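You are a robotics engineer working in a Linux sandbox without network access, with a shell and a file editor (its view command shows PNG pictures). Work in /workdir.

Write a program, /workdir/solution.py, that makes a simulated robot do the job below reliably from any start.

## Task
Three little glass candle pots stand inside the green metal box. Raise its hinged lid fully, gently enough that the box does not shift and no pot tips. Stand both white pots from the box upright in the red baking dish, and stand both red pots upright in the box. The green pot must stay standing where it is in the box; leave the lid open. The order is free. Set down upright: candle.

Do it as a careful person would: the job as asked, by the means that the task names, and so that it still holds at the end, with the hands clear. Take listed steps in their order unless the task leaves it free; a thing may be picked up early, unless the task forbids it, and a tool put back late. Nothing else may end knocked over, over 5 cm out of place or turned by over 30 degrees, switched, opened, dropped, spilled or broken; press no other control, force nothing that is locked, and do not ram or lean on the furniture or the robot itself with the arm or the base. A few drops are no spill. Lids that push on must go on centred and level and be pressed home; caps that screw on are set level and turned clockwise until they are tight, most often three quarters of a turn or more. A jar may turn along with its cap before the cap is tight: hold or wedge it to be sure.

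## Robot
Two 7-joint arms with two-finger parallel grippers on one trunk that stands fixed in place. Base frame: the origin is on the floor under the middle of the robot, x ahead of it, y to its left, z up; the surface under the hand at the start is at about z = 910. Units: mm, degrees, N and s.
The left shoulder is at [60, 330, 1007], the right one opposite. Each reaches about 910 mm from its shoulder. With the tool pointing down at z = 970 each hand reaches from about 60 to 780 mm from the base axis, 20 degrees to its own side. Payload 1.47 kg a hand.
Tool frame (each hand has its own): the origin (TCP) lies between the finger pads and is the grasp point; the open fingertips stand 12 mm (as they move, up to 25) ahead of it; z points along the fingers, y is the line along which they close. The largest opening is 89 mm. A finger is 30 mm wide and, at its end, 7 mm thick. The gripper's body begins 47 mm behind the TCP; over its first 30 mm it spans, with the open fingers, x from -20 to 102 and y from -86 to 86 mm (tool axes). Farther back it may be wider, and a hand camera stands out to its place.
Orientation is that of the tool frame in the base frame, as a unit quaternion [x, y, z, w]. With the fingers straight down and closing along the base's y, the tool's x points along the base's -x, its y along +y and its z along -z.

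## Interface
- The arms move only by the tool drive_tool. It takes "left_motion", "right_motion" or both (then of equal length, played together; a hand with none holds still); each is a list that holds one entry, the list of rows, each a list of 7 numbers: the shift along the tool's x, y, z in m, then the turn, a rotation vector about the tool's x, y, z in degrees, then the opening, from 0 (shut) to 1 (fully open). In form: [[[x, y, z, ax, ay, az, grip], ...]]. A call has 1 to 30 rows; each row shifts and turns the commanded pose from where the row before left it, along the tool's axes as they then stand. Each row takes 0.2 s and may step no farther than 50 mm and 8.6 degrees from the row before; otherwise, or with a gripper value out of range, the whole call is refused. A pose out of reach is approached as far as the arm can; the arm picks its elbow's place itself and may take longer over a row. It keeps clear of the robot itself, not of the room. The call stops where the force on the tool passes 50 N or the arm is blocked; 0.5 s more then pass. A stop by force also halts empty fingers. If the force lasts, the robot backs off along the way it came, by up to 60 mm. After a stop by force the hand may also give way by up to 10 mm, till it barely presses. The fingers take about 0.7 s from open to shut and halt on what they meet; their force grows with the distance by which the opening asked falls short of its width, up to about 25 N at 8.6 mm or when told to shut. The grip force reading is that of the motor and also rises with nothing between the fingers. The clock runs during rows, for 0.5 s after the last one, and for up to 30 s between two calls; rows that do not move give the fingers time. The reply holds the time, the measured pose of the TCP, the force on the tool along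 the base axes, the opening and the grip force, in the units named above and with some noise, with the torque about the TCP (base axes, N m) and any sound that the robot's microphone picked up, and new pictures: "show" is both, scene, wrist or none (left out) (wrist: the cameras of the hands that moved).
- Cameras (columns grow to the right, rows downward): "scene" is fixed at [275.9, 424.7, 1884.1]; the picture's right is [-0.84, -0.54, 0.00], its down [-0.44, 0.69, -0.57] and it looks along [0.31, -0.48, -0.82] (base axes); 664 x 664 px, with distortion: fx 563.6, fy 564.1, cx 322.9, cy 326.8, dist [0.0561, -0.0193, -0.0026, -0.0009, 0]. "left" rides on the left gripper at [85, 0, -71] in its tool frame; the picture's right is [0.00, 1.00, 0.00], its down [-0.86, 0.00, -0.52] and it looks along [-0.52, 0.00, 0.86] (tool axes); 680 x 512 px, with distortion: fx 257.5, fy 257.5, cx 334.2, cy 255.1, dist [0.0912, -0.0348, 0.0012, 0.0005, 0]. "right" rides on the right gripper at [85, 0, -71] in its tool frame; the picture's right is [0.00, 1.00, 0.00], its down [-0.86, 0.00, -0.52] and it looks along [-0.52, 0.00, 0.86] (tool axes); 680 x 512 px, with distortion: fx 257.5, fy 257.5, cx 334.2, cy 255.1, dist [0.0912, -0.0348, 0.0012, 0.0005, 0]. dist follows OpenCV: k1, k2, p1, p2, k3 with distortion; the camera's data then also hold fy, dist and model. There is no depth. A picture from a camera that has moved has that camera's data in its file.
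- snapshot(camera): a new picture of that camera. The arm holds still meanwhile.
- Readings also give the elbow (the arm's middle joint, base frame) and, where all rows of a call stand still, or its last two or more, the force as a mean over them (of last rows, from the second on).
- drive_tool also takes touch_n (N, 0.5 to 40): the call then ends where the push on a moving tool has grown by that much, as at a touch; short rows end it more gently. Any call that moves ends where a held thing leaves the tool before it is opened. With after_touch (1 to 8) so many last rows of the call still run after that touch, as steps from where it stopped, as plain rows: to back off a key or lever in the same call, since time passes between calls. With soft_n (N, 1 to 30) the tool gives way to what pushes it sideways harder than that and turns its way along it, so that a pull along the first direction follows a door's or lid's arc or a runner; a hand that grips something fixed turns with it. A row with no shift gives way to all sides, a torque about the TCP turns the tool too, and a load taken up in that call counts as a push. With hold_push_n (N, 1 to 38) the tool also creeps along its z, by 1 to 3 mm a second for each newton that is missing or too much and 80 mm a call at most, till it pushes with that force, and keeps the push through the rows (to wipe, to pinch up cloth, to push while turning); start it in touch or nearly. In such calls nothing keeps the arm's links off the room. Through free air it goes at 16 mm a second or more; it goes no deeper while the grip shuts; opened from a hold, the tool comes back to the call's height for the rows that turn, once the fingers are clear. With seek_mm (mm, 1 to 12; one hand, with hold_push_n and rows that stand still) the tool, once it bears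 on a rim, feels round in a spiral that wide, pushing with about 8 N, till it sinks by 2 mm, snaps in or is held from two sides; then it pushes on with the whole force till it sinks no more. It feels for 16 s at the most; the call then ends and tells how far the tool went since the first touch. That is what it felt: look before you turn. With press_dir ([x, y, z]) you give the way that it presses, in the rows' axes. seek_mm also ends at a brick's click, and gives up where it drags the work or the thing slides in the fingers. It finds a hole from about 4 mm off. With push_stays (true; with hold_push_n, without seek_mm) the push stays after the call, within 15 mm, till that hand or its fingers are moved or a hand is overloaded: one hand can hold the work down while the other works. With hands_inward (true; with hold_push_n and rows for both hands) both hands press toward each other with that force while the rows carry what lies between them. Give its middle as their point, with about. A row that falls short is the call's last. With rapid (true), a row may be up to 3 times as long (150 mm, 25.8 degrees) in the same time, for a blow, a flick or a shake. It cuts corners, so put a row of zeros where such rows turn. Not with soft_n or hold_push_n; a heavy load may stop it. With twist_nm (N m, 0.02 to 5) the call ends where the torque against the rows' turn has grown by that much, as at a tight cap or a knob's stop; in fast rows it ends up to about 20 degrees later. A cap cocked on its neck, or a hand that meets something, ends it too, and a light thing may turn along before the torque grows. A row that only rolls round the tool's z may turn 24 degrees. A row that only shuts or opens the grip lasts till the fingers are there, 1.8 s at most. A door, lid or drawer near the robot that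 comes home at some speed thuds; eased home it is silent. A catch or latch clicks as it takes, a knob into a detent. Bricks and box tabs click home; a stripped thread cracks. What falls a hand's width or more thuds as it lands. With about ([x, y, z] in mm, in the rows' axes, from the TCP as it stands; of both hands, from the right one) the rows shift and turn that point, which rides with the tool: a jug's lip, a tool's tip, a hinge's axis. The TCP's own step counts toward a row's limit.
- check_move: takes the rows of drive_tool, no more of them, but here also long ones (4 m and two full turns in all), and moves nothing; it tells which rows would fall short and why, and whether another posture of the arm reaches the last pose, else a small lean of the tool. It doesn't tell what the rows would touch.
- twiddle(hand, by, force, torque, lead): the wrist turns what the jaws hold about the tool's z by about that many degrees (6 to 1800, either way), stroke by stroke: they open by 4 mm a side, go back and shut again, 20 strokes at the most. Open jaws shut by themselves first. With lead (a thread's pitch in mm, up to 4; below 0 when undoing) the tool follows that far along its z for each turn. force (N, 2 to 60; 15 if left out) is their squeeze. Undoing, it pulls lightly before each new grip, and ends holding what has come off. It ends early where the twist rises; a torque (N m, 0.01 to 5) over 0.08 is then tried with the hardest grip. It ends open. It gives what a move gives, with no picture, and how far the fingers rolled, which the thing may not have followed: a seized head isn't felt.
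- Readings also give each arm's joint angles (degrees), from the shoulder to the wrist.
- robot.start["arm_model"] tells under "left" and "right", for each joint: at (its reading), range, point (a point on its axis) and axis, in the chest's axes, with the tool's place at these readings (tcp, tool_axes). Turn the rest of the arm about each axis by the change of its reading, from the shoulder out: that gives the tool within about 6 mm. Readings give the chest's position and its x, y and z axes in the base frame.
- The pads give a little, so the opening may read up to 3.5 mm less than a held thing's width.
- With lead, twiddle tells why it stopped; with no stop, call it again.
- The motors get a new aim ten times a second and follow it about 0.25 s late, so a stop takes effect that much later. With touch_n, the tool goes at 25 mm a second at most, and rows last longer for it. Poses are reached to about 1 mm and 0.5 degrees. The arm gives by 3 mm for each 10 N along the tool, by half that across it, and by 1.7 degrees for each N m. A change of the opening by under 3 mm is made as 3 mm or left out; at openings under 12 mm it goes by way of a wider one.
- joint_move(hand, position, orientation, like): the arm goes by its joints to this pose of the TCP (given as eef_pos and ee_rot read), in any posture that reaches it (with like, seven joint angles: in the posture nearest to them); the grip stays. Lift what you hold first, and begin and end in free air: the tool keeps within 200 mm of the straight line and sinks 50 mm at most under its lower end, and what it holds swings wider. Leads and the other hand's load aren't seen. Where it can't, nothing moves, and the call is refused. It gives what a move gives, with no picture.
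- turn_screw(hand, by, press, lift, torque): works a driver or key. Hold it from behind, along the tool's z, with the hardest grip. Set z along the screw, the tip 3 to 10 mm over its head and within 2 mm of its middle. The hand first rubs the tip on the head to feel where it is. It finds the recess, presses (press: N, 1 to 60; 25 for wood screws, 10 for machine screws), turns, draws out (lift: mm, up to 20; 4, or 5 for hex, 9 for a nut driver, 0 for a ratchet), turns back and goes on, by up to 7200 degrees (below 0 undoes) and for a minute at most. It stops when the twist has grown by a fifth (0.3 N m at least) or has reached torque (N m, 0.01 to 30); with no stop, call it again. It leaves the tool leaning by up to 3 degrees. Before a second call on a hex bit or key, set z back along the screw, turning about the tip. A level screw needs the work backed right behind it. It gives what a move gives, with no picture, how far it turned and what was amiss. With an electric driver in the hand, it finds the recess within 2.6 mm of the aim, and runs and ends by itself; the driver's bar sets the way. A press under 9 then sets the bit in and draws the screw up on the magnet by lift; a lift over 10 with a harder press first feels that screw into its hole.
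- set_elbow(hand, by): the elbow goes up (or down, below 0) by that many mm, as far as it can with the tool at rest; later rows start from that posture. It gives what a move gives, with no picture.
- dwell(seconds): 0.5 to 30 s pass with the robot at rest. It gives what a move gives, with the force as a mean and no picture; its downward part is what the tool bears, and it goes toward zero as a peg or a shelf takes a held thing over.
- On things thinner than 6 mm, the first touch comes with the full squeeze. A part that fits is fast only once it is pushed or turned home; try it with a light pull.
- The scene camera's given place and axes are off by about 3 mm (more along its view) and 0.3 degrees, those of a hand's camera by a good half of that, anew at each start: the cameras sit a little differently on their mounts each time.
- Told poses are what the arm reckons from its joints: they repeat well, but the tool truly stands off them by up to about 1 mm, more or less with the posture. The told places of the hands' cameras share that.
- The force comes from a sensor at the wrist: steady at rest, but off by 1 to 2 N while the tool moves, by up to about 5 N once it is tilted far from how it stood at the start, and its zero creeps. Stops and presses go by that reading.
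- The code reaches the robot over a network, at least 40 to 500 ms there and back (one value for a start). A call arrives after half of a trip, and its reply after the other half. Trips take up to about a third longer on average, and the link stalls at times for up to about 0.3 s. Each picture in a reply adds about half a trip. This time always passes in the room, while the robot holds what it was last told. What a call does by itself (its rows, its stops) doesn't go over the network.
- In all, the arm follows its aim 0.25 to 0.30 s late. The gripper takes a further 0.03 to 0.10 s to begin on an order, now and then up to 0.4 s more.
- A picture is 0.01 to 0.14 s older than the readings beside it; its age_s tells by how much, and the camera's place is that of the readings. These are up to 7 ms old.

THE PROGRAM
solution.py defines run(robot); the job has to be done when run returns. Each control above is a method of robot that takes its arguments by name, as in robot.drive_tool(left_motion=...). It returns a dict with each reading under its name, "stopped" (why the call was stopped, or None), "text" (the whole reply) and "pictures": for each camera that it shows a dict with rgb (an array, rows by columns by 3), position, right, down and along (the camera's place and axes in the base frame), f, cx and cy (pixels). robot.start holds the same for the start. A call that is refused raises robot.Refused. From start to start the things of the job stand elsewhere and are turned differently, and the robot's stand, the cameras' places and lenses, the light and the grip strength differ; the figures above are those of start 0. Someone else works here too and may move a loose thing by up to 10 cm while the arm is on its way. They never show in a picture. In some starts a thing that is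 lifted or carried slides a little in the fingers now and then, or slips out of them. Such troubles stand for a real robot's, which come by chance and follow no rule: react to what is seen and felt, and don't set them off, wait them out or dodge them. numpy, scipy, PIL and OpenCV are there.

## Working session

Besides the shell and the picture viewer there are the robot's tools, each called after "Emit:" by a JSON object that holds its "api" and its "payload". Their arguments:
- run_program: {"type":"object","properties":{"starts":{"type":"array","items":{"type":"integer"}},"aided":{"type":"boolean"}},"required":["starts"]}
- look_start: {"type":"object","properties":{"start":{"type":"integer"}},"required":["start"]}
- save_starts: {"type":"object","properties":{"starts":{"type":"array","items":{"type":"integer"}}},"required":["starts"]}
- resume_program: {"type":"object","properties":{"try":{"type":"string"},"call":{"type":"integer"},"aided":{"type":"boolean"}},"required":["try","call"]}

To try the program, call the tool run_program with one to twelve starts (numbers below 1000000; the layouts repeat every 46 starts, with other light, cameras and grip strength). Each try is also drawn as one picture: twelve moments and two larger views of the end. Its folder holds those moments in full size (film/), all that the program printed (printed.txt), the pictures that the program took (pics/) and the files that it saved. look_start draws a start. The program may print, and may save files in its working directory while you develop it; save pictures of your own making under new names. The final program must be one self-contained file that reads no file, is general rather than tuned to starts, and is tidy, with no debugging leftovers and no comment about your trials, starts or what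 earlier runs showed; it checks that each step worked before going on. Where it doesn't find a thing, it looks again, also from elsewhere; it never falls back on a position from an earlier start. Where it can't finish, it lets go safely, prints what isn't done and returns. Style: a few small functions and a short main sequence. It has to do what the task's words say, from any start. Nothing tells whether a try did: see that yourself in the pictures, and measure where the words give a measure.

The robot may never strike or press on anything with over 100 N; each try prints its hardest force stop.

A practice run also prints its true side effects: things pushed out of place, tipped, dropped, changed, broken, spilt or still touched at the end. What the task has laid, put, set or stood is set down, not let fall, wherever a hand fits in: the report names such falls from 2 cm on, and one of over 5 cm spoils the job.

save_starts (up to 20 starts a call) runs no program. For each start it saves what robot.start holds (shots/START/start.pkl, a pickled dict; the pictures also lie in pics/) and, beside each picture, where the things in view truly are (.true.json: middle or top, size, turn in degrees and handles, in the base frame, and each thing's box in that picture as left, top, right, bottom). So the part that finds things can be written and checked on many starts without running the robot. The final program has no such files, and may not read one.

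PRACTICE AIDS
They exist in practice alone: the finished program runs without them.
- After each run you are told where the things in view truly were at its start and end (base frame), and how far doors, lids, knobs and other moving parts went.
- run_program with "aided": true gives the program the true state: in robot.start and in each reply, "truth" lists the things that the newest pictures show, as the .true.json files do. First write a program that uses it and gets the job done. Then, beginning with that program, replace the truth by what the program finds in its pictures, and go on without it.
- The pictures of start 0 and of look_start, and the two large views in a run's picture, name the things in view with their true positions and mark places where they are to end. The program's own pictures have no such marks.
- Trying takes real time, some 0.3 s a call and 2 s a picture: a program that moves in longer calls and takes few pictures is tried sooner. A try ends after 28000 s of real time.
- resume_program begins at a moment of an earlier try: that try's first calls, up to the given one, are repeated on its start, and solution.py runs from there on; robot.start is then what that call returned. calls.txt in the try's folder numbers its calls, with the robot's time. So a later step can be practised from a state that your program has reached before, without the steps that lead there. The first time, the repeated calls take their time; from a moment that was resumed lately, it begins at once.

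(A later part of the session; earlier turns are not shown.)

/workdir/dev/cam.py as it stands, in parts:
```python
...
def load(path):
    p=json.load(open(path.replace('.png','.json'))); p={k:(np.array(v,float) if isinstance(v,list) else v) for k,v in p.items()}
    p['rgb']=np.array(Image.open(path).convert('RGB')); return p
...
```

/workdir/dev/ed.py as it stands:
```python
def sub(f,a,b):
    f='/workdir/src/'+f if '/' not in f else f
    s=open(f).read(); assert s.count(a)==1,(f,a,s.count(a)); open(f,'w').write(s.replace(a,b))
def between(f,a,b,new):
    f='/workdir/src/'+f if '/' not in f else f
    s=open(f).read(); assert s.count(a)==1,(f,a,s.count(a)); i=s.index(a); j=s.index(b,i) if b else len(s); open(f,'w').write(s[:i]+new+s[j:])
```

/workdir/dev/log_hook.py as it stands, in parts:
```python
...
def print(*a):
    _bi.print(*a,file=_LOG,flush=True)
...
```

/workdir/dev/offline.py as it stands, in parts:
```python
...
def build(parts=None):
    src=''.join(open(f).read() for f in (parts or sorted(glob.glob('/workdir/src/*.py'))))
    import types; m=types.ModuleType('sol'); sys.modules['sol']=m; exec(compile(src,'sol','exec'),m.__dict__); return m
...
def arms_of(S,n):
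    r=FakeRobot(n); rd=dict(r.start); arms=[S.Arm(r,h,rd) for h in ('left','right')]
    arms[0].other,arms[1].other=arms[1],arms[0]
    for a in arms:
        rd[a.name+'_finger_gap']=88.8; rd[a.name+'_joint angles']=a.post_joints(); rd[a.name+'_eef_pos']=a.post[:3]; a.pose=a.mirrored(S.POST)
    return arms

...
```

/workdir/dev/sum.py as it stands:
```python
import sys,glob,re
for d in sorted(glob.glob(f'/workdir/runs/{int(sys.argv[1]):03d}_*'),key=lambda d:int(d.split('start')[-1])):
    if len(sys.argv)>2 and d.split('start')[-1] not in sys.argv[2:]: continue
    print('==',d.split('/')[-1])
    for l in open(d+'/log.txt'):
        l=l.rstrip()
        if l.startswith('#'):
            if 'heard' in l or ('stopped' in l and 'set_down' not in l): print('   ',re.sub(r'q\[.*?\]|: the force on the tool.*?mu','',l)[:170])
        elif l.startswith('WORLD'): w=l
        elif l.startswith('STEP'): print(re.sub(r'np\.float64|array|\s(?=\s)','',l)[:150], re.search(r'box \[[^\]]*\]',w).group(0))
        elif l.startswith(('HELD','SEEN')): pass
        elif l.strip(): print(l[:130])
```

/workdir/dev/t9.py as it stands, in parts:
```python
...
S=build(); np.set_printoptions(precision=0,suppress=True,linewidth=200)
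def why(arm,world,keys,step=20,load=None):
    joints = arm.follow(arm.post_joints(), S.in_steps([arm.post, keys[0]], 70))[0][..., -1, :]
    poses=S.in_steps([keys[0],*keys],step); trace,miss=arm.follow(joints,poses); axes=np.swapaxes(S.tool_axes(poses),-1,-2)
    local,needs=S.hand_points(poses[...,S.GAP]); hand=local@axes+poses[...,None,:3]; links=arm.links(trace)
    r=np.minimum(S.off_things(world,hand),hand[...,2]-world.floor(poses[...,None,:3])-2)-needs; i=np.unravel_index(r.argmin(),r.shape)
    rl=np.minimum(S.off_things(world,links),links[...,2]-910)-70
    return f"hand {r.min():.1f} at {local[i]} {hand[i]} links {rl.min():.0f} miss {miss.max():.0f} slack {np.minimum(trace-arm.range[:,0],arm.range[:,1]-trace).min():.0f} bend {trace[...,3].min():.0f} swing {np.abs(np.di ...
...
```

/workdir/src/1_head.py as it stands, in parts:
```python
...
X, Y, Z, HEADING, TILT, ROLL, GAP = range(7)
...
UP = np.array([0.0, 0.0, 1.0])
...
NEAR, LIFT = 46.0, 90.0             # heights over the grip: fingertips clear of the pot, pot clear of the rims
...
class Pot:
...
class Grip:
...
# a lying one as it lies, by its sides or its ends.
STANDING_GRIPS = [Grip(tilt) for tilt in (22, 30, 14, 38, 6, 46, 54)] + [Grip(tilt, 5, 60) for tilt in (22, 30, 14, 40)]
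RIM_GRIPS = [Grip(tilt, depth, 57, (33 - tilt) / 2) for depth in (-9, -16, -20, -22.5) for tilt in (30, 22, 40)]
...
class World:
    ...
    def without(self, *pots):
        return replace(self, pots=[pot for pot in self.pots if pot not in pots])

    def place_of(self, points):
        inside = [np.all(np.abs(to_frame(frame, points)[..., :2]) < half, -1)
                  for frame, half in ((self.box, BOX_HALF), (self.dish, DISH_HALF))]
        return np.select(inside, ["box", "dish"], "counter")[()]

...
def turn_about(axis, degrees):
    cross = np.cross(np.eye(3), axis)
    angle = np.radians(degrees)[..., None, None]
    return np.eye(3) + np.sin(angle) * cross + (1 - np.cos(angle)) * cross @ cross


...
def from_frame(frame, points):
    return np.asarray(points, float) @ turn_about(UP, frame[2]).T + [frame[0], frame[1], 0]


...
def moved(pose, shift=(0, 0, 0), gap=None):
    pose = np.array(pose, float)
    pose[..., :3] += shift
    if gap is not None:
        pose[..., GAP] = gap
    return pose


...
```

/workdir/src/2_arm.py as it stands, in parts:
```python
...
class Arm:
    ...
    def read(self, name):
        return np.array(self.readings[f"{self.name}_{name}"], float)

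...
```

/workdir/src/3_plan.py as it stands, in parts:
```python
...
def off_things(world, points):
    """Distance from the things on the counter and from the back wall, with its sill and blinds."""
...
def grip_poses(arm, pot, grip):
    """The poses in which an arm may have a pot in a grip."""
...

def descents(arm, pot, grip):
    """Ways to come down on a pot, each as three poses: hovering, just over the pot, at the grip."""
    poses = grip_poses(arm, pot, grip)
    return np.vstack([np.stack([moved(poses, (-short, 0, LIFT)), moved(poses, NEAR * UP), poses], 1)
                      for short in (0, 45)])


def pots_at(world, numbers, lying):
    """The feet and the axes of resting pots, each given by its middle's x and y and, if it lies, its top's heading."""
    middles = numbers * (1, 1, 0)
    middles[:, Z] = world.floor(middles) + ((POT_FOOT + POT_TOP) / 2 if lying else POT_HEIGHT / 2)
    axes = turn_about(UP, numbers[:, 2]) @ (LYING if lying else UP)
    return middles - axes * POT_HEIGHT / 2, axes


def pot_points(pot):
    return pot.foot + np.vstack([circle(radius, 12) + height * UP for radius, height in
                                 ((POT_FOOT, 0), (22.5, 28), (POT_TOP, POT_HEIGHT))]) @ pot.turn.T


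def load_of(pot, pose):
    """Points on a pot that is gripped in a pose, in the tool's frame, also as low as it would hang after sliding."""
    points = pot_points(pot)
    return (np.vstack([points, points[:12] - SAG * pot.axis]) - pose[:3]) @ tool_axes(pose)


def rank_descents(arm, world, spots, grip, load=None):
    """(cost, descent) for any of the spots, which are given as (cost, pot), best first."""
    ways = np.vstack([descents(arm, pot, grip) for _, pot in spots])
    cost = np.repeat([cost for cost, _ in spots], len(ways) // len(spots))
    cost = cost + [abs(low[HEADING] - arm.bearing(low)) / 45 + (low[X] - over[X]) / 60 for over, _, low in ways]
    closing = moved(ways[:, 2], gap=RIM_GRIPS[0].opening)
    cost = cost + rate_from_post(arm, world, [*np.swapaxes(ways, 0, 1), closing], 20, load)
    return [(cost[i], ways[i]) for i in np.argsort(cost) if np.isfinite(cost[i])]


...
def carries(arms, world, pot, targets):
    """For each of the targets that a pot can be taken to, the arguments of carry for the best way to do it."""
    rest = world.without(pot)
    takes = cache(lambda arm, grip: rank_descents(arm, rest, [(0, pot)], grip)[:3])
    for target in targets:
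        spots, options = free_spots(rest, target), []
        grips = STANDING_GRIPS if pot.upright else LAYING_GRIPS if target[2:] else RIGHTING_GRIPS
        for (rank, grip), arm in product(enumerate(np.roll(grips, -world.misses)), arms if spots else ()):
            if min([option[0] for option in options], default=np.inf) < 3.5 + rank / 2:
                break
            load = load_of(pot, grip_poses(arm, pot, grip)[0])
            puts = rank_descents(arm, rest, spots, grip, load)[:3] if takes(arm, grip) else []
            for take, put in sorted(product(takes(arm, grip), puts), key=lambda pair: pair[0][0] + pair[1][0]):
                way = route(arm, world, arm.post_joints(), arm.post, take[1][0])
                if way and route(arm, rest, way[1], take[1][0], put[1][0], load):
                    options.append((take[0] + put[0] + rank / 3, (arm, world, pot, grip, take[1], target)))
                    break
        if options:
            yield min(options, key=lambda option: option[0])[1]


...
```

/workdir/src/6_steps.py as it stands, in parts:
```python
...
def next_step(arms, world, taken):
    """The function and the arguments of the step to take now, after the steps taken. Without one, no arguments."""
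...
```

Emit:
{"api": "run_program", "payload": {"starts": [6,17,18,19,21,22,23,24], "aided": true}}

```text
start 6: the program ran to its end; ended at 376 s after 161 calls; force stops 0; side effects: none; picture: runs/043_start6/film.png
truly, at the start (base frame, mm): cash box lid middle [611.0, -50.0, 986.0], turned to -0.0 degrees (shut 0.0, open 105.0); dish top [576.0, -386.0, 915.0], turned -168.0 degrees; votive candle middle [719.0, 325.0, 937.0], turned 59.0 degrees; votive candle middle [624.0, 327.0, 937.0], turned 96.0 degrees; cash box middle [613.0, -50.0, 936.0], turned -90.0 degrees
truly, at the end (base frame, mm): cash box lid middle [745.0, -51.0, 1044.0], turned to 105.0 degrees (shut 0.0, open 105.0); votive candle middle [616.0, -378.0, 942.0], turned -82.0 degrees; dish top [576.0, -386.0, 915.0], turned -168.0 degrees; votive candle middle [532.0, -394.0, 942.0], turned -19.0 degrees; votive candle middle [618.0, 22.0, 941.0], turned -9.0 degrees; cash box top [615.0, -50.0, 914.0], turned -90.0 degrees; votive candle middle [617.0, -124.0, 941.0], turned 27.0 degrees; votive candle middle [615.0, -50.0, 941.0], turned 0.0 degrees; baking dish middle [576.0, -386.0, 939.0], turned -168.0 degrees; kettle lid middle [657.0, 615.0, 1061.0], turned -160.0 degrees; stove kettle middle [670.0, 620.0, 1038.0], turned -160.0 degrees
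truly, parts that move: cash box lid turns from 0 (shut) to 105 (open) degrees: -0 at the start, -0 to 105 on the way, 105 at the end; blind vane four turns from 0 (shut) to 70 (open) degrees: 0 at the start, 0 to 0 on the way, 0 at the end; blind vane three turns from 0 (shut) to 70 (open) degrees: 0 at the start, 0 to 0 on the way, 0 at the end; blind vane five turns from 0 (shut) to 70 (open) degrees: 0 at the start, 0 to 0 on the way, 0 at the end; blind vane two turns from 0 (shut) to 70 (open) degrees: 0 at the start, 0 to 0 on the way, 0 at the end; blind vane six turns from 0 (shut) to 70 (open) degrees: 0 at the start, 0 to 0 on the way, 0 at the end; blind vane one turns from 0 (shut) to 70 (open) degrees: 0 at the start, 0 to 0 on the way, 0 at the end
{'the white pot is not where it was': 1, 'Done.': 1}

start 17: the program ran to its end; ended at 519 s after 197 calls; force stops 0; side effects: none; picture: runs/043_start17/film.png
truly, at the start (base frame, mm): cash box lid middle [653.0, 0.0, 986.0], turned to -0.0 degrees (shut 0.0, open 105.0); dish top [444.0, -242.0, 915.0], turned -85.0 degrees; votive candle middle [454.0, 300.0, 937.0], turned -153.0 degrees; votive candle middle [507.0, 145.0, 937.0], turned 120.0 degrees; baking dish middle [444.0, -242.0, 939.0], turned -85.0 degrees
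truly, at the end (base frame, mm): cash box lid middle [786.0, 1.0, 1044.0], turned to 105.0 degrees (shut 0.0, open 105.0); votive candle middle [439.0, -198.0, 942.0], turned 9.0 degrees; dish top [444.0, -242.0, 915.0], turned -85.0 degrees; votive candle middle [451.0, -287.0, 942.0], turned -54.0 degrees; votive candle middle [652.0, -75.0, 941.0], turned 137.0 degrees; cash box top [656.0, -1.0, 914.0], turned -89.0 degrees; votive candle middle [654.0, 70.0, 941.0], turned 74.0 degrees; votive candle middle [656.0, -1.0, 941.0], turned 1.0 degrees; baking dish middle [444.0, -242.0, 939.0], turned -85.0 degrees; kettle lid middle [707.0, 665.0, 1061.0], turned -160.0 degrees
truly, parts that move: cash box lid turns from 0 (shut) to 105 (open) degrees: -0 at the start, -0 to 105 on the way, 105 at the end; blind vane six turns from 0 (shut) to 70 (open) degrees: 0 at the start, 0 to 0 on the way, 0 at the end; blind vane five turns from 0 (shut) to 70 (open) degrees: 0 at the start, 0 to 0 on the way, 0 at the end; blind vane seven turns from 0 (shut) to 70 (open) degrees: 0 at the start, 0 to 0 on the way, 0 at the end; blind vane four turns from 0 (shut) to 70 (open) degrees: 0 at the start, 0 to 0 on the way, 0 at the end; blind vane eight turns from 0 (shut) to 70 (open) degrees: 0 at the start, 0 to 0 on the way, 0 at the end
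{'Done.': 1}

start 18: the program ran to its end; ended at 346 s after 134 calls; force stops 0; side effects: none; picture: runs/043_start18/film.png
truly, at the start (base frame, mm): cash box lid middle [548.0, 178.0, 986.0], turned to -0.0 degrees (shut 0.0, open 105.0); dish top [544.0, -229.0, 915.0], turned -50.0 degrees; votive candle middle [777.0, 384.0, 937.0], turned -120.0 degrees; votive candle middle [658.0, 414.0, 937.0], turned -116.0 degrees; baking dish middle [544.0, -229.0, 939.0], turned -50.0 degrees; cash box middle [550.0, 178.0, 936.0], turned -90.0 degrees
truly, at the end (base frame, mm): cash box lid middle [681.0, 177.0, 1044.0], turned to 105.0 degrees (shut 0.0, open 105.0); votive candle middle [518.0, -194.0, 942.0], turned 17.0 degrees; dish top [544.0, -229.0, 915.0], turned -50.0 degrees; votive candle middle [574.0, -264.0, 942.0], turned -64.0 degrees; votive candle middle [740.0, 294.0, 937.0], turned -122.0 degrees; cash box top [551.0, 178.0, 914.0], turned -90.0 degrees; votive candle middle [555.0, 105.0, 941.0], turned 175.0 degrees; votive candle middle [551.0, 178.0, 941.0], turned 0.0 degrees; baking dish middle [544.0, -229.0, 939.0], turned -50.0 degrees; cash box middle [551.0, 178.0, 936.0], turned -90.0 degrees; kettle lid middle [657.0, 715.0, 1061.0], turned -160.0 degrees; sponge middle [735.0, -540.0, 925.0]
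truly, parts that move: cash box lid turns from 0 (shut) to 105 (open) degrees: -0 at the start, -0 to 105 on the way, 105 at the end; pull-out bread board slides from 0 (shut) to 300 (open) mm: 0 at the start, 0 to 0 on the way, 0 at the end; utensil drawer slides from 0 (shut) to 390 (open) mm: 0 at the start, 0 to 0 on the way, 0 at the end; blind vane two turns from 0 (shut) to 70 (open) degrees: 0 at the start, 0 to 0 on the way, 0 at the end; blind vane three turns from 0 (shut) to 70 (open) degrees: 0 at the start, 0 to 0 on the way, 0 at the end; blind vane one turns from 0 (shut) to 70 (open) degrees: 0 at the start, 0 to 0 on the way, 0 at the end; blind vane four turns from 0 (shut) to 70 (open) degrees: 0 at the start, 0 to 0 on the way, 0 at the end
{'the red pot is not where it was': 1, 'Not done: a red pot does not stand in the box': 1}

start 19: the program ran to its end; ended at 396 s after 169 calls; force stops 0; side effects: none; picture: runs/043_start19/film.png
truly, at the start (base frame, mm): cash box lid middle [548.0, 51.0, 986.0], turned to -0.0 degrees (shut 0.0, open 105.0); dish top [521.0, -385.0, 915.0], turned 169.0 degrees; votive candle middle [807.0, 320.0, 937.0], turned 41.0 degrees; votive candle middle [359.0, 164.0, 937.0], turned 23.0 degrees; cash box middle [550.0, 51.0, 936.0], turned -90.0 degrees
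truly, at the end (base frame, mm): cash box lid middle [682.0, 50.0, 1044.0], turned to 105.0 degrees (shut 0.0, open 105.0); votive candle middle [562.0, -395.0, 942.0], turned -80.0 degrees; dish top [521.0, -385.0, 915.0], turned 169.0 degrees; votive candle middle [477.0, -377.0, 942.0], turned -79.0 degrees; votive candle middle [554.0, 124.0, 941.0], turned 19.0 degrees; cash box top [552.0, 51.0, 914.0], turned -90.0 degrees; votive candle middle [552.0, -22.0, 941.0], turned -14.0 degrees; votive candle middle [552.0, 51.0, 941.0], turned 0.0 degrees; baking dish middle [521.0, -385.0, 939.0], turned 169.0 degrees; kettle lid middle [657.0, 615.0, 1061.0], turned -160.0 degrees; stove kettle middle [670.0, 620.0, 1038.0], turned -160.0 degrees; pepper shaker middle [740.0, -219.0, 948.0], turned 0.0 degrees
truly, parts that move: cash box lid turns from 0 (shut) to 105 (open) degrees: -0 at the start, -0 to 105 on the way, 105 at the end; pull-out bread board slides from 0 (shut) to 300 (open) mm: 0 at the start, 0 to 0 on the way, 0 at the end; utensil drawer slides from 0 (shut) to 390 (open) mm: 0 at the start, 0 to 0 on the way, 0 at the end; blind vane two turns from 0 (shut) to 70 (open) degrees: 0 at the start, 0 to 0 on the way, 0 at the end; blind vane three turns from 0 (shut) to 70 (open) degrees: 0 at the start, 0 to 0 on the way, 0 at the end; blind vane one turns from 0 (shut) to 70 (open) degrees: 0 at the start, 0 to 0 on the way, 0 at the end; blind vane four turns from 0 (shut) to 70 (open) degrees: 0 at the start, 0 to 0 on the way, 0 at the end
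{'Done.': 1}

start 21: the program ran to its end; ended at 354 s after 150 calls; force stops 0; side effects: none; picture: runs/043_start21/film.png
truly, at the start (base frame, mm): cash box lid middle [507.0, 0.0, 986.0], turned to -0.0 degrees (shut 0.0, open 105.0); dish top [473.0, -246.0, 915.0], turned 3.0 degrees; votive candle middle [655.0, 317.0, 937.0], turned 138.0 degrees; votive candle middle [449.0, 196.0, 937.0], turned 152.0 degrees; baking dish middle [473.0, -246.0, 939.0], turned 3.0 degrees; cash box middle [509.0, 0.0, 936.0], turned -90.0 degrees
truly, at the end (base frame, mm): cash box lid middle [640.0, 1.0, 1044.0], turned to 105.0 degrees (shut 0.0, open 105.0); votive candle middle [515.0, -241.0, 942.0], turned -60.0 degrees; dish top [473.0, -246.0, 915.0], turned 3.0 degrees; votive candle middle [427.0, -247.0, 942.0], turned 5.0 degrees; votive candle middle [511.0, -72.0, 941.0], turned 67.0 degrees; cash box top [510.0, 0.0, 914.0], turned -89.0 degrees; votive candle middle [510.0, 75.0, 941.0], turned 172.0 degrees; votive candle middle [510.0, 0.0, 941.0], turned 1.0 degrees; baking dish middle [473.0, -246.0, 939.0], turned 3.0 degrees; pepper shaker middle [699.0, -270.0, 948.0], turned 0.0 degrees; kettle lid middle [707.0, 665.0, 1061.0], turned -160.0 degrees
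truly, parts that move: cash box lid turns from 0 (shut) to 105 (open) degrees: -0 at the start, -0 to 105 on the way, 105 at the end
{'Done.': 1}

start 22: the program ran to its end; ended at 385 s after 157 calls; force stops 0; side effects: none; picture: runs/043_start22/film.png
truly, at the start (base frame, mm): cash box lid middle [598.0, -72.0, 986.0], turned to -0.0 degrees (shut 0.0, open 105.0); dish top [565.0, -325.0, 915.0], turned 167.0 degrees; votive candle middle [688.0, 268.0, 937.0], turned 112.0 degrees; votive candle middle [545.0, 371.0, 937.0], turned 174.0 degrees; baking dish middle [565.0, -325.0, 939.0], turned 167.0 degrees
truly, at the end (base frame, mm): cash box lid middle [731.0, -71.0, 1044.0], turned to 105.0 degrees (shut 0.0, open 105.0); votive candle middle [520.0, -313.0, 942.0], turned -69.0 degrees; dish top [565.0, -325.0, 915.0], turned 167.0 degrees; votive candle middle [607.0, -333.0, 942.0], turned -68.0 degrees; votive candle middle [606.0, 0.0, 941.0], turned 46.0 degrees; cash box top [601.0, -72.0, 914.0], turned -90.0 degrees; votive candle middle [607.0, -147.0, 941.0], turned 99.0 degrees; votive candle middle [601.0, -72.0, 941.0], turned 0.0 degrees; baking dish middle [565.0, -325.0, 939.0], turned 167.0 degrees; kettle lid middle [707.0, 665.0, 1061.0], turned -160.0 degrees; pepper shaker middle [790.0, -342.0, 948.0], turned 0.0 degrees
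truly, parts that move: cash box lid turns from 0 (shut) to 105 (open) degrees: -0 at the start, -0 to 105 on the way, 105 at the end; pull-out bread board slides from 0 (shut) to 300 (open) mm: 0 at the start, 0 to 0 on the way, 0 at the end; utensil drawer slides from 0 (shut) to 390 (open) mm: 0 at the start, 0 to 0 on the way, 0 at the end; blind vane seven turns from 0 (shut) to 70 (open) degrees: 0 at the start, 0 to 0 on the way, 0 at the end; blind vane six turns from 0 (shut) to 70 (open) degrees: 0 at the start, 0 to 0 on the way, 0 at the end; blind vane eight turns from 0 (shut) to 70 (open) degrees: 0 at the start, 0 to 0 on the way, 0 at the end; blind vane five turns from 0 (shut) to 70 (open) degrees: 0 at the start, 0 to 0 on the way, 0 at the end
{'Done.': 1}

start 23: the program ran to its end; ended at 390 s after 154 calls; force stops 0; side effects: none; picture: runs/043_start23/film.png
truly, at the start (base frame, mm): cash box lid middle [533.0, 0.0, 986.0], turned to -0.0 degrees (shut 0.0, open 105.0); dish top [485.0, -270.0, 915.0], turned 0.0 degrees; votive candle middle [489.0, 232.0, 937.0], turned -122.0 degrees; votive candle middle [642.0, 170.0, 937.0], turned -171.0 degrees; baking dish middle [485.0, -270.0, 939.0], turned 0.0 degrees; cash box middle [535.0, 0.0, 936.0], turned -90.0 degrees
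truly, at the end (base frame, mm): cash box lid middle [666.0, 1.0, 1044.0], turned to 105.0 degrees (shut 0.0, open 105.0); votive candle middle [443.0, -273.0, 942.0], turned -72.0 degrees; dish top [485.0, -270.0, 915.0], turned 0.0 degrees; votive candle middle [528.0, -272.0, 942.0], turned -74.0 degrees; votive candle middle [538.0, -70.0, 941.0], turned 174.0 degrees; cash box top [536.0, 0.0, 914.0], turned -90.0 degrees; votive candle middle [537.0, 75.0, 941.0], turned -174.0 degrees; votive candle middle [536.0, 0.0, 941.0], turned 0.0 degrees; baking dish middle [485.0, -270.0, 939.0], turned 0.0 degrees; pepper shaker middle [725.0, -270.0, 948.0], turned 0.0 degrees; kettle lid middle [707.0, 665.0, 1061.0], turned -160.0 degrees
truly, parts that move: cash box lid turns from 0 (shut) to 105 (open) degrees: -0 at the start, -0 to 105 on the way, 105 at the end; pull-out bread board slides from 0 (shut) to 300 (open) mm: 0 at the start, 0 to 0 on the way, 0 at the end; utensil drawer slides from 0 (shut) to 390 (open) mm: 0 at the start, 0 to 0 on the way, 0 at the end; blind vane six turns from 0 (shut) to 70 (open) degrees: 0 at the start, 0 to 0 on the way, 0 at the end
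{'Done.': 1}

start 24: the program ran to its end; ended at 563 s after 199 calls; force stops 0; side effects: none; picture: runs/043_start24/film.png
truly, at the start (base frame, mm): cash box lid middle [564.0, 0.0, 986.0], turned to -0.0 degrees (shut 0.0, open 105.0); dish top [473.0, -286.0, 915.0], turned 165.0 degrees; votive candle middle [778.0, 161.0, 937.0], turned 10.0 degrees; votive candle middle [414.0, 12.0, 937.0], turned 30.0 degrees; baking dish middle [473.0, -286.0, 939.0], turned 165.0 degrees; cash box middle [566.0, 0.0, 936.0], turned -90.0 degrees
truly, at the end (base frame, mm): cash box lid middle [697.0, 1.0, 1044.0], turned to 105.0 degrees (shut 0.0, open 105.0); votive candle middle [429.0, -273.0, 942.0], turned -60.0 degrees; dish top [473.0, -286.0, 915.0], turned 165.0 degrees; votive candle middle [517.0, -296.0, 942.0], turned -62.0 degrees; votive candle middle [567.0, 74.0, 941.0], turned 23.0 degrees; cash box top [567.0, 0.0, 914.0], turned -89.0 degrees; votive candle middle [568.0, -72.0, 941.0], turned 3.0 degrees; votive candle middle [567.0, 0.0, 941.0], turned 1.0 degrees; baking dish middle [473.0, -286.0, 939.0], turned 165.0 degrees; kettle lid middle [707.0, 665.0, 1061.0], turned -160.0 degrees; pepper shaker middle [756.0, -270.0, 948.0], turned 0.0 degrees
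truly, parts that move: cash box lid turns from 0 (shut) to 105 (open) degrees: -0 at the start, -0 to 105 on the way, 105 at the end; pull-out bread board slides from 0 (shut) to 300 (open) mm: 0 at the start, 0 to 0 on the way, 0 at the end; utensil drawer slides from 0 (shut) to 390 (open) mm: 0 at the start, 0 to 0 on the way, 0 at the end; blind vane six turns from 0 (shut) to 70 (open) degrees: 0 at the start, 0 to 0 on the way, 0 at the end; blind vane seven turns from 0 (shut) to 70 (open) degrees: 0 at the start, 0 to 0 on the way, 0 at the end
{'Done.': 1}
```

```bash
cd /workdir; python dev/sum.py 43 18 24 17; grep WORLD runs/043_start18/log.txt | cut -c1-400; cat dev/t9.py | head -40
```

```text
== 043_start17
STEP carry left red[508. 140. 910.] (14, 19.0, 0.0) [-23. 14.] ('counter', 10, 250) 12s box [655.9   0.4  -0. ]
STEP raise_lid left (30,) (-58, -55, 52) (-6, 25, 52, 100) 20s box [656.1   0.4   0.2]
STEP carry left white[654. 70. 914.] (6, 19.0, 0.0) [-64. 6.] dish 14s box [657.9  -1.7   0.3]
STEP draw_out right white[698. -82. 914.] (30, -9, 0.0) [41. 30.] [-26. 11. 0.] 7s box [657.6  -1.6   0.3]
STEP carry right white[672. -72. 914.] (14, 19.0, 0.0) [63. 14.] dish 8s box [657.5  -1.9   0.3]
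STEP carry left red[664. 248. 910.] (6, 19.0, 0.0) [-8. 6.] box 5s box [657.6  -2.1   0.3]
STEP carry left red[454. 298. 910.] (22, 5, 0.0) [-5. 22.] box 9s box [658.   -1.5   0.3]
Done.
END
== 043_start18
STEP raise_lid right (30,) (-58, -55, 52) (-6, 43, 52, 100) 21s box [551.7 179.8   0.3]
STEP carry left white[554. 254. 914.] (14, 19.0, 0.0) [-69. 14.] dish 11s box [553.1 181.6  -0.4]
STEP carry right white[552. 104. 914.] (6, 19.0, 0.0) [71. 6.] dish 7s box [553.1 181.5  -0.3]
STEP carry left red[784. 386. 910.] (30, 5, 0.0) [-56. 30.] box 8s box [553.3 181.6  -0.4]
the red pot is not where it was
STEP carry left red[664. 418. 910.] (6, 19.0, 0.0) [8. 6.] box 6s box [553.2 181.6  -0.4]
Not done: a red pot does not stand in the box
END
== 043_start24
STEP carry left red[416. 12. 910.] (14, 19.0, 0.0) [-42. 14.] ('counter', 10, 250) 31s box [567.6   0.4  -0.2]
STEP carry left red[782. 160. 910.] (22, 5, 0.0) [-13. 22.] ('counter', -130, 250) 29s box [567.3   0.4   0.1]
STEP raise_lid left (30,) (-58, -55, 52) (-6, 25, 52, 100) 20s box [567.3   0.7   0.1]
STEP carry right white[570. -74. 914.] (6, 19.0, 0.0) [67. 6.] dish 12s box [569.   -0.9   0.4]
STEP carry right white[567. 76. 914.] (6, 19.0, 0.0) [69. 6.] dish 6s box [569.   -0.3   0.3]
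STEP carry left red[578. 248. 910.] (14, 19.0, 0.0) [-9. 14.] box 6s box [569.   -0.3   0.4]
STEP carry right red[438. 252. 910.] (14, 19.0, 0.0) [57. 14.] box 4s box [569.   -0.2   0.2]
Done.
END
WORLD box [551.7 179.8   0.3] lid 0.0 dish [ 545.8 -229.   130. ] wall 872.0 [('red', [782.0, 385.5, 910.0], ''), ('red', [663.0, 417.5, 910.0], '')] []
WORLD box [553.1 181.6  -0.4] lid 105.0 dish [ 545.8 -228.9  130. ] wall 872.0 [('green', [553.0, 179.0, 914.0], ''), ('white', [552.0, 104.0, 914.0], ''), ('red', [781.0, 386.5, 910.0], ''), ('white', [553.5, 254.5, 914.0], ''), ('red', [661.5, 415.0, 910.0], '')] []
WORLD box [553.1 181.5  -0.3] lid 105.0 dish [ 545.8 -229.1  130. ] wall 872.0 [('white', [520.5, -192.5, 915.0], ''), ('green', [552.5, 180.0, 914.0], ''), ('white', [552.5, 104.5, 914.0], ''), ('red', [662.5, 416.5, 910.0], ''), ('red', [782.5, 386.0, 910.0], '')] []
WORLD box [553.3 181.6  -0.4] lid 105.0 dish [ 546.3 -229.   130.2] wall 872.0 [('white', [521.0, -192.0, 915.0], ''), ('white', [577.5, -262.5, 915.0], ''), ('green', [553.5, 179.0, 914.0], ''), ('red', [661.5, 417.0, 910.0], ''), ('red', [784.0, 386.0, 910.0], '')] []
WORLD box [553.2 181.6  -0.4] lid 105.0 dish [ 546.2 -229.   130.1] wall 872.0 [('white', [521.0, -192.0, 915.0], ''), ('white', [577.5, -262.5, 915.0], ''), ('green', [553.5, 179.5, 914.0], ''), ('red', [663.5, 417.5, 910.0], ''), ('red', [746.0, 297.0, 910.0], '')] []
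WORLD box [553.3 182.   -0.5] lid 105.0 dish [ 546.  -229.1  130.1] wall 872.0 [('white', [520.5, -192.0, 915.0], ''), ('green', [553.0, 179.5, 914.0], ''), ('white', [577.5, -262.5, 915.0], ''), ('red', [557.0, 105.5, 914.0], ''), ('red', [747.5, 297.0, 910.0], '')] []
import sys; sys.path.insert(0,'dev')
from offline import *
S=build(); np.set_printoptions(precision=0,suppress=True,linewidth=200)
def why(arm,world,keys,step=20,load=None):
    joints = arm.follow(arm.post_joints(), S.in_steps([arm.post, keys[0]], 70))[0][..., -1, :]
    poses=S.in_steps([keys[0],*keys],step); trace,miss=arm.follow(joints,poses); axes=np.swapaxes(S.tool_axes(poses),-1,-2)
    local,needs=S.hand_points(poses[...,S.GAP]); hand=local@axes+poses[...,None,:3]; links=arm.links(trace)
    r=np.minimum(S.off_things(world,hand),hand[...,2]-world.floor(poses[...,None,:3])-2)-needs; i=np.unravel_index(r.argmin(),r.shape)
    rl=np.minimum(S.off_things(world,links),links[...,2]-910)-70
    return f"hand {r.min():.1f} at {local[i]} {hand[i]} links {rl.min():.0f} miss {miss.max():.0f} slack {np.minimum(trace-arm.range[:,0],arm.range[:,1]-trace).min():.0f} bend {trace[...,3].min():.0f} swing {np.abs(np.diff(trace,axis=0)).max():.0f}"
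if __name__=='__main__':
    arms=arms_of(S,11); l=json.load(open('dev/layouts.json'))['11']; print(l)
    w=S.World(np.array(l['box']),0.,np.array(l['dish']),[S.Pot('red',np.array([*p,910.])) for p in l['reds']],l['wall'],[]); pot=w.pots[0]; rest=w.without(pot)
    for g in S.STANDING_GRIPS[2:3]+S.STANDING_GRIPS[7:10]:
        D=S.descents(arms[0],pot,g)
        for d in D[[3,6,9,28]]: print(g.tilt,g.depth,d[2,3].round(),why(arms[0],rest,list(d)))
```

View /workdir/runs/043_start18/film.png

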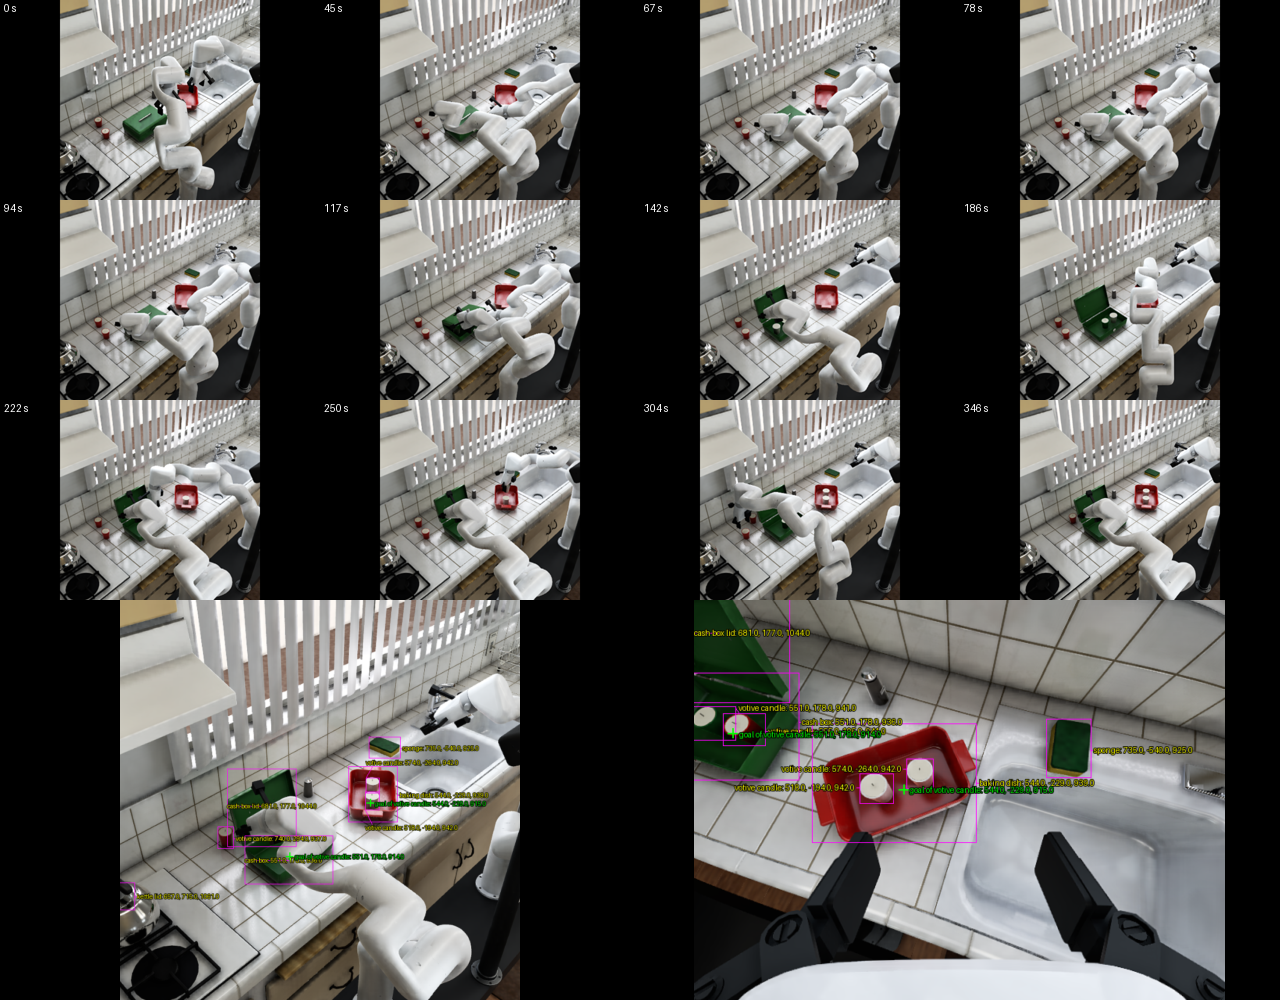

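```bash
cd /workdir && cat > dev/t11.py <<'E'
import sys; sys.path.insert(0,'dev')
from t9 import *
arms=arms_of(S,18)
w=S.World(np.array([553.3,182,-0.5]),105.,np.array([546,-229,130.]),[S.Pot('red',np.array([743,295,910.]))],872,[]); pot=w.pots[0]; rest=w.without(pot)
for g in [S.Grip(30,5,60),S.Grip(40,5,60),S.Grip(54,5,60),S.Grip(54),S.Grip(66,10,60),S.Grip(50,-9,57,-5)]:
    D=S.descents(arms[0],pot,g)
    for d in D[[1,2,3,4,5]]: print(g.tilt,g.depth,d[2,3].round(),why(arms[0],rest,[d[2],d[2]]),'|',why(arms[0],rest,list(d))[:30])
E
OMP_NUM_THREADS=1 python dev/t11.py
```

```text
30 5 -83.0 hand -8.4 at [ 15.  76. -52.] [ 666.  299. 1013.] links -2 miss 0 slack 56 bend 53 swing 0 | hand -20.9 at [ 25.  50. -47.]
30 5 -73.0 hand -15.2 at [ 15.  76. -52.] [ 667.  285. 1013.] links -9 miss 0 slack 67 bend 65 swing 0 | hand -20.6 at [ 32.  52. -68.]
30 5 -63.0 hand -16.8 at [  32.   52. -100.] [ 687.  291. 1063.] links -16 miss 0 slack 72 bend 73 swing 0 | hand -22.0 at [ 32.  52. -68.]
30 5 -53.0 hand -15.3 at [  32.   52. -100.] [ 688.  281. 1063.] links -24 miss 0 slack 77 bend 80 swing 0 | hand -20.8 at [  32.   52. -10
30 5 -43.0 hand -15.7 at [  8.  71. -75.] [ 672.  264. 1029.] links -32 miss 0 slack 81 bend 86 swing 0 | hand -20.5 at [-25.  50. -47.]
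40 5 -83.0 hand -4.9 at [ 32.  52. -68.] [ 689.  308. 1033.] links 16 miss 0 slack 31 bend 60 swing 0 | hand -13.0 at [ 25.  50. -47.]
40 5 -73.0 hand -13.3 at [ 15.  76. -52.] [ 664.  294. 1009.] links 9 miss 0 slack 67 bend 69 swing 0 | hand -21.8 at [ 25.  50. -47.]
40 5 -63.0 hand -14.9 at [ 15.  76. -52.] [ 666.  280. 1009.] links 0 miss 0 slack 74 bend 79 swing 0 | hand -20.6 at [ 32.  52. -68.]
40 5 -53.0 hand -17.5 at [  32.   52. -100.] [ 678.  295. 1057.] links -8 miss 0 slack 76 bend 86 swing 0 | hand -21.4 at [ 32.  52. -68.]
40 5 -43.0 hand -20.9 at [  32.   52. -100.] [ 678.  284. 1057.] links -19 miss 0 slack 79 bend 92 swing 0 | hand -21.6 at [ 32.  52. -68.]
54 5 -83.0 hand 0.9 at [ 15.  63. -37.] [678. 308. 994.] links 39 miss 0 slack 36 bend 62 swing 0 | hand -8.2 at [ 15.  51. -23.] 
54 5 -73.0 hand -2.8 at [ 15.  63. -37.] [676. 296. 994.] links 30 miss 0 slack 43 bend 78 swing 0 | hand -10.6 at [ 15.  63. -37.]
54 5 -63.0 hand -11.6 at [ 15.  76. -52.] [ 661.  290. 1003.] links 21 miss 0 slack 47 bend 90 swing 0 | hand -19.8 at [ 25.  50. -47.]
54 5 -53.0 hand -13.9 at [ 32.  52. -68.] [ 680.  293. 1026.] links 10 miss 0 slack 48 bend 99 swing 0 | hand -20.5 at [ 25.  50. -47.]
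54 5 -43.0 hand -15.4 at [  8.  76. -52.] [664. 265. 997.] links -3 miss 0 slack 47 bend 105 swing 0 | hand -20.7 at [ 25.  50. -47.]
54 19.0 -83.0 hand 1.7 at [ 15.  65. -37.] [676. 308. 980.] links 40 miss 0 slack 36 bend 64 swing 0 | hand -7.8 at [ 15.  53. -24.] 
54 19.0 -73.0 hand -2.9 at [ 15.  77. -52.] [660. 304. 989.] links 31 miss 0 slack 43 bend 79 swing 0 | hand -10.8 at [ 15.  65. -37.]
54 19.0 -63.0 hand -14.0 at [ 15.  77. -52.] [659. 290. 989.] links 21 miss 0 slack 46 bend 90 swing 0 | hand -19.8 at [ 25.  50. -47.]
54 19.0 -53.0 hand -15.8 at [ 15.  77. -52.] [661. 275. 989.] links 10 miss 0 slack 47 bend 99 swing 0 | hand -20.4 at [ 32.  52. -68.]
54 19.0 -43.0 hand -14.3 at [  0.  77. -52.] [660. 267. 977.] links -3 miss 0 slack 47 bend 106 swing 0 | hand -20.8 at [ 32.  52. -68.]
66 10 -83.0 hand 7.6 at [ 15.  63. -37.] [677. 314. 984.] links 32 miss 0 slack 40 bend 63 swing 0 | hand -3.1 at [ 15.  51. -23.] 
66 10 -73.0 hand -2.1 at [ 15.  63. -37.] [674. 303. 984.] links 32 miss 0 slack 48 bend 80 swing 0 | hand -9.1 at [ 15.  51. -23.] 
66 10 -63.0 hand -9.6 at [ 15.  76. -52.] [657. 297. 990.] links 32 miss 0 slack 53 bend 93 swing 0 | hand -14.2 at [ 15.  63. -37.]
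66 10 -53.0 hand -12.2 at [ 15.  76. -52.] [658. 282. 990.] links 22 miss 0 slack 57 bend 103 swing 0 | hand -21.6 at [ 25.  50. -47.]
66 10 -43.0 hand -18.1 at [ 32.  52. -68.] [ 672.  290. 1012.] links 7 miss 0 slack 58 bend 110 swing 0 | hand -21.9 at [ 32.  52. -68.]
50 -9 -83.0 hand 2.0 at [ 25.  50. -47.] [ 690.  314. 1023.] links 36 miss 0 slack 35 bend 60 swing 0 | hand -5.3 at [ 15.  50. -23.] 
50 -9 -73.0 hand -6.3 at [ 15.  62. -36.] [ 677.  299. 1009.] links 28 miss 0 slack 42 bend 76 swing 0 | hand -12.7 at [ 15.  50. -23.]
50 -9 -63.0 hand -9.0 at [ 32.  52. -68.] [ 680.  304. 1042.] links 20 miss 0 slack 46 bend 88 swing 0 | hand -18.4 at [ 25.  50. -47.]
50 -9 -53.0 hand -18.4 at [ 32.  52. -68.] [ 679.  293. 1042.] links 10 miss 0 slack 46 bend 97 swing 0 | hand -20.8 at [ 25.  50. -47.]
50 -9 -43.0 hand -17.0 at [ 32.  52. -68.] [ 681.  282. 1042.] links -3 miss 0 slack 47 bend 104 swing 0 | hand -22.0 at [ 25.  50. -47.]
```

```bash
cd /workdir && cat > dev/nudges.py <<'E'
# all moves of pots between surveys that no step explains
import glob,re,numpy as np
for d in sorted(glob.glob('runs/*')):
    try: L=open(d+'/log.txt').read().splitlines()
    except: continue
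    W=[(i,l) for i,l in enumerate(L) if l.startswith('WORLD')]
    for (i,a),(j,b) in zip(W,W[1:]):
        mid=[l for l in L[i:j] if 'not where' in l or 'moved' in l]
        if not mid: continue
        P=lambda s:[(c,np.array([float(x),float(y)])) for c,x,y in re.findall(r"\('(\w+)', \[([\d.-]+), ([\d.-]+)",s)]
        A,B=P(a),P(b)
        gone=[p for p in A if all(np.linalg.norm(p[1]-q[1])>10 for q in B)]; new=[p for p in B if all(np.linalg.norm(p[1]-q[1])>10 for q in A)]
        if gone and new: print(d,gone[0][0],gone[0][1],new[0][1]-gone[0][1],round(np.linalg.norm(new[0][1]-gone[0][1])), 'step',sum(l.startswith('STEP') for l in L[:j]))
E
python dev/nudges.py; python -c "
import json;L=json.load(open('dev/layouts.json'));print(len(L))
for k,l in L.items(): print(k,[round(x) for x in l['box'][:2]],round(l['wall']),[[round(x) for x in r[:2]] for r in l['reds']])"
```

```text
runs/028_start20 white [703.5 128.5] [-25.5 -17. ] 31 step 2
runs/033_start1 red [891. 233.] [30. 74.] 80 step 5
runs/033_start11 red [806.5 156. ] [-12. 101.] 102 step 2
runs/041_start10 red [502.8 273.1] [-68.8 -54.6] 88 step 3
runs/043_start18 red [784. 386.] [-38. -89.] 97 step 4
runs/043_start6 white [ 617.5 -124.5] [-43.  31.] 53 step 2
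40
0 [631, 4] 918 [[861, 195], [725, 281]]
1 [651, -119] 966 [[889, 230], [549, 292]]
2 [604, 2] 966 [[787, 146], [588, 374]]
3 [550, -13] 872 [[768, 331], [425, 192]]
4 [702, 1] 968 [[912, 210], [533, 338]]
5 [550, -135] 872 [[751, 289], [373, 181]]
6 [613, -50] 881 [[719, 325], [624, 327]]
7 [586, 48] 872 [[747, 438], [391, 222]]
8 [585, -50] 868 [[693, 286], [690, 183]]
9 [600, -62] 868 [[711, 230], [476, 280]]
10 [546, 0] 868 [[460, 339], [625, 378]]
11 [650, 53] 918 [[783, 157], [423, 274]]
12 [600, -46] 868 [[801, 125], [439, 384]]
13 [600, 18] 868 [[656, 310], [386, 294]]
14 [748, 49] 968 [[809, 392], [602, 125]]
15 [600, 80] 868 [[787, 268], [664, 260]]
16 [650, 167] 918 [[535, 387], [440, 382]]
17 [655, 0] 923 [[454, 300], [507, 145]]
18 [550, 178] 868 [[777, 384], [658, 414]]
19 [550, 51] 868 [[807, 320], [359, 164]]
20 [705, 51] 970 [[703, 267], [757, 433]]
21 [509, 0] 868 [[655, 317], [449, 196]]
22 [600, -72] 868 [[688, 268], [545, 371]]
23 [535, 0] 868 [[489, 232], [642, 170]]
24 [566, 0] 868 [[778, 161], [414, 12]]
25 [650, -74] 918 [[494, 74], [468, 384]]
26 [600, 35] 868 [[774, 236], [378, 234]]
27 [550, 152] 868 [[557, 396], [335, 415]]
28 [600, 8] 868 [[773, 324], [411, 175]]
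29 [550, -18] 868 [[580, 417], [636, 338]]
30 [550, -32] 868 [[699, 106], [336, 202]]
31 [600, -47] 868 [[573, 224], [390, 57]]
32 [600, -30] 868 [[828, 334], [538, 427]]
33 [600, 20] 868 [[438, 248], [513, 232]]
34 [559, 0] 868 [[741, 331], [638, 207]]
35 [650, -74] 918 [[911, 193], [429, 220]]
36 [633, -50] 901 [[599, 277], [420, 112]]
37 [600, 160] 868 [[510, 336], [659, 383]]
38 [600, 72] 868 [[740, 270], [455, 118]]
39 [626, -50] 894 [[789, 246], [556, 337]]
```

```bash
cd /workdir && python - <<'E'
import sys; sys.path.insert(0,'dev')
from ed import *
between('3_plan.py','def descents(','def pots_at','''def descents(arm, pot, grip, slanted):
    """Ways to come down on a pot, each as three poses: hovering, just clear of the pot, at the grip."""
    poses = grip_poses(arm, pot, grip)
    back = -turn_about(UP, poses[:, HEADING])[..., X]
    steep = [((-short, 0, LIFT), NEAR * UP) for short in (0, 45)]
    flat = [(far * back + LIFT * UP, 52 * back + 20 * UP) for far in (70, 120)]
    return np.vstack([np.stack([moved(poses, hover), moved(poses, near), poses], 1)
                      for hover, near in (flat if slanted else steep)])


''')
sub('3_plan.py','def rank_descents(arm, world, spots, grip, load=None):','def rank_descents(arm, world, spots, grip, load=None, slanted=False):')
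sub('3_plan.py','descents(arm, pot, grip) for _, pot in spots]','descents(arm, pot, grip, slanted) for _, pot in spots]')
sub('3_plan.py','''    rest = world.without(pot)
    takes = cache(lambda arm, grip: rank_descents(arm, rest, [(0, pot)], grip)[:3])
    for target in targets:
''','''    @cache
    def takes(arm, grip):
        load = load_of(pot, grip_poses(arm, pot, grip)[0])
        rank = partial(rank_descents, arm, rest, [(0, pot)], grip)
        return rank()[:3] or (rank(load, slanted=True)[:3] if grip.tilt > 45 else []), load

    rest = world.without(pot)
    for target in targets:
''')
sub('3_plan.py','''            load = load_of(pot, grip_poses(arm, pot, grip)[0])
            puts = rank_descents(arm, rest, spots, grip, load)[:3] if takes(arm, grip) else []
            for take, put in sorted(product(takes(arm, grip), puts), key=lambda pair: pair[0][0] + pair[1][0]):
''','''            picks, load = takes(arm, grip)
            puts = rank_descents(arm, rest, spots, grip, load)[:3] if picks else []
            for take, put in sorted(product(picks, puts), key=lambda pair: pair[0][0] + pair[1][0]):
''')
sub('1_head.py','+ [Grip(tilt, 5, 60) for tilt in (22, 30, 14, 40)]','+ [Grip(tilt, 5, 60) for tilt in (22, 30, 14, 40, 66)]')
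E
cat > dev/cover3.py <<'E'
"""coverage of red pots nudged on the counter, lid open: cover3.py seed n"""
import sys; sys.path.insert(0,'dev')
from offline import *
S=build(); np.set_printoptions(precision=0,suppress=True,linewidth=200); rng=np.random.default_rng(int(sys.argv[1]))
L=json.load(open('dev/layouts.json')); ok=easy=0
for k in range(int(sys.argv[2])):
    n=rng.choice(list(L)); l=L[n]; box=np.array(l['box']); arms=arms_of(S,int(n)); i=rng.integers(2)
    w=S.World(box,105.,np.array(l['dish']),[S.Pot('green',S.from_frame(box,(0,0,914)))],l['wall'],[])
    start=S.Pot('red',np.array([*l['reds'][i][:2],910.]))
    if rng.random()<0.5: w.pots.append(S.Pot('blue',np.array([*l['reds'][1-i][:2],910.])))
    while 1:
        a=rng.uniform(0,7); p=start.foot+rng.uniform(30,100)*np.array([np.cos(a),np.sin(a),0]); pot=S.Pot('red',p)
        if w.place_of(p)=='counter' and S.off_things(w,S.pot_points(pot)).min()>5 and p[0]>l['wall']-578+30: break
    if S.off_things(w,S.pot_points(pot)).min()>70 and p[0]<box[0]+60: easy+=1; continue
    w.pots.append(pot)
    t0=time.time(); step,a=S.next_step(arms,w,[])
    r='NONE' if a is None else f'{a[0].name[0]} t{a[3].tilt} d{a[3].depth} h{a[4][2,3]:.0f} {"slant" if a[4][1,2]-a[4][2,2]<30 else ""} {a[5] if step is S.draw_out else a[5][0] if len(a[5][1])>1 else a[5][1]}'
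    if a is None or step is S.draw_out or len(a[5][1])==1: print(n,box[:2],'rel',p[:2]-box[:2],'wall',round(l['wall']-p[0]),f'gap {S.off_things(w.without(pot),S.pot_points(pot)).min():.0f}',r,f'{time.time()-t0:.0f}s',flush=True)
    else: ok+=1
print('direct',ok,'easy',easy)
E
export OMP_NUM_THREADS=1; (timeout 560 python dev/cover3.py 1 80 > /tmp/c1.txt 2>&1 &); timeout 560 python dev/cover3.py 2 80; sleep 10; cat /tmp/c1.txt
```

```text
3 [550. -13.] rel [265. 383.] wall 57 gap 32 l t66 d5 h23  [(10, 250, 0)] 16s
19 [550.  51.] rel [281. 293.] wall 37 gap 12 l t54 d19.0 h1  [(10, 250, 0)] 17s
7 [586.  48.] rel [227. 461.] wall 59 gap 34 l t54 d19.0 h3  [(10, 250, 0)] 16s
3 [550. -13.] rel [283. 301.] wall 39 gap 14 l t66 d5 h-3  [(10, 250, 0)] 17s
7 [586.  48.] rel [227. 452.] wall 59 gap 34 l t54 d19.0 h3  [(10, 250, 0)] 14s
15 [600.  80.] rel [188. 149.] wall 80 gap 51 l t66 d5 h-68  [(10, 250, 0)] 49s
direct 37 easy 37
35 [650. -74.] rel [209. 296.] wall 59 gap 34 l t54 d19.0 h-28  [(10, 250, 0)] 16s
11 [650.  53.] rel [165. 135.] wall 103 gap 26 l t66 d5 h-71 slant [(10, 250, 0)] 16s
38 [600.  72.] rel [171. 152.] wall 97 gap 37 l t66 d5 h-68 slant [(10, 250, 0)] 16s
0 [631.   4.] rel [240. 284.] wall 47 gap 22 l t46 d19.0 h-3  [(10, 250, 0)] 17s
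15 [600.  80.] rel [224. 220.] wall 44 gap 19 l t54 d19.0 h-12  [(10, 250, 0)] 17s
0 [631.   4.] rel [245. 257.] wall 42 gap 17 l t46 d19.0 h-5  [(10, 250, 0)] 23s
3 [550. -13.] rel [275. 388.] wall 47 gap 22 l t54 d19.0 h-7  [(10, 250, 0)] 16s
1 [ 651. -119.] rel [264. 400.] wall 51 gap 26 l t54 d19.0 h-13  [(10, 250, 0)] 16s
5 [ 550. -135.] rel [268. 358.] wall 54 gap 29 l t66 d5 h12  [(10, 250, 0)] 16s
18 [550. 178.] rel [209. 111.] wall 109 gap 66 l t46 d19.0 h-73 slant [(10, 250, 0)] 15s
11 [650.  53.] rel [165. 120.] wall 103 gap 24 NONE 25s
```

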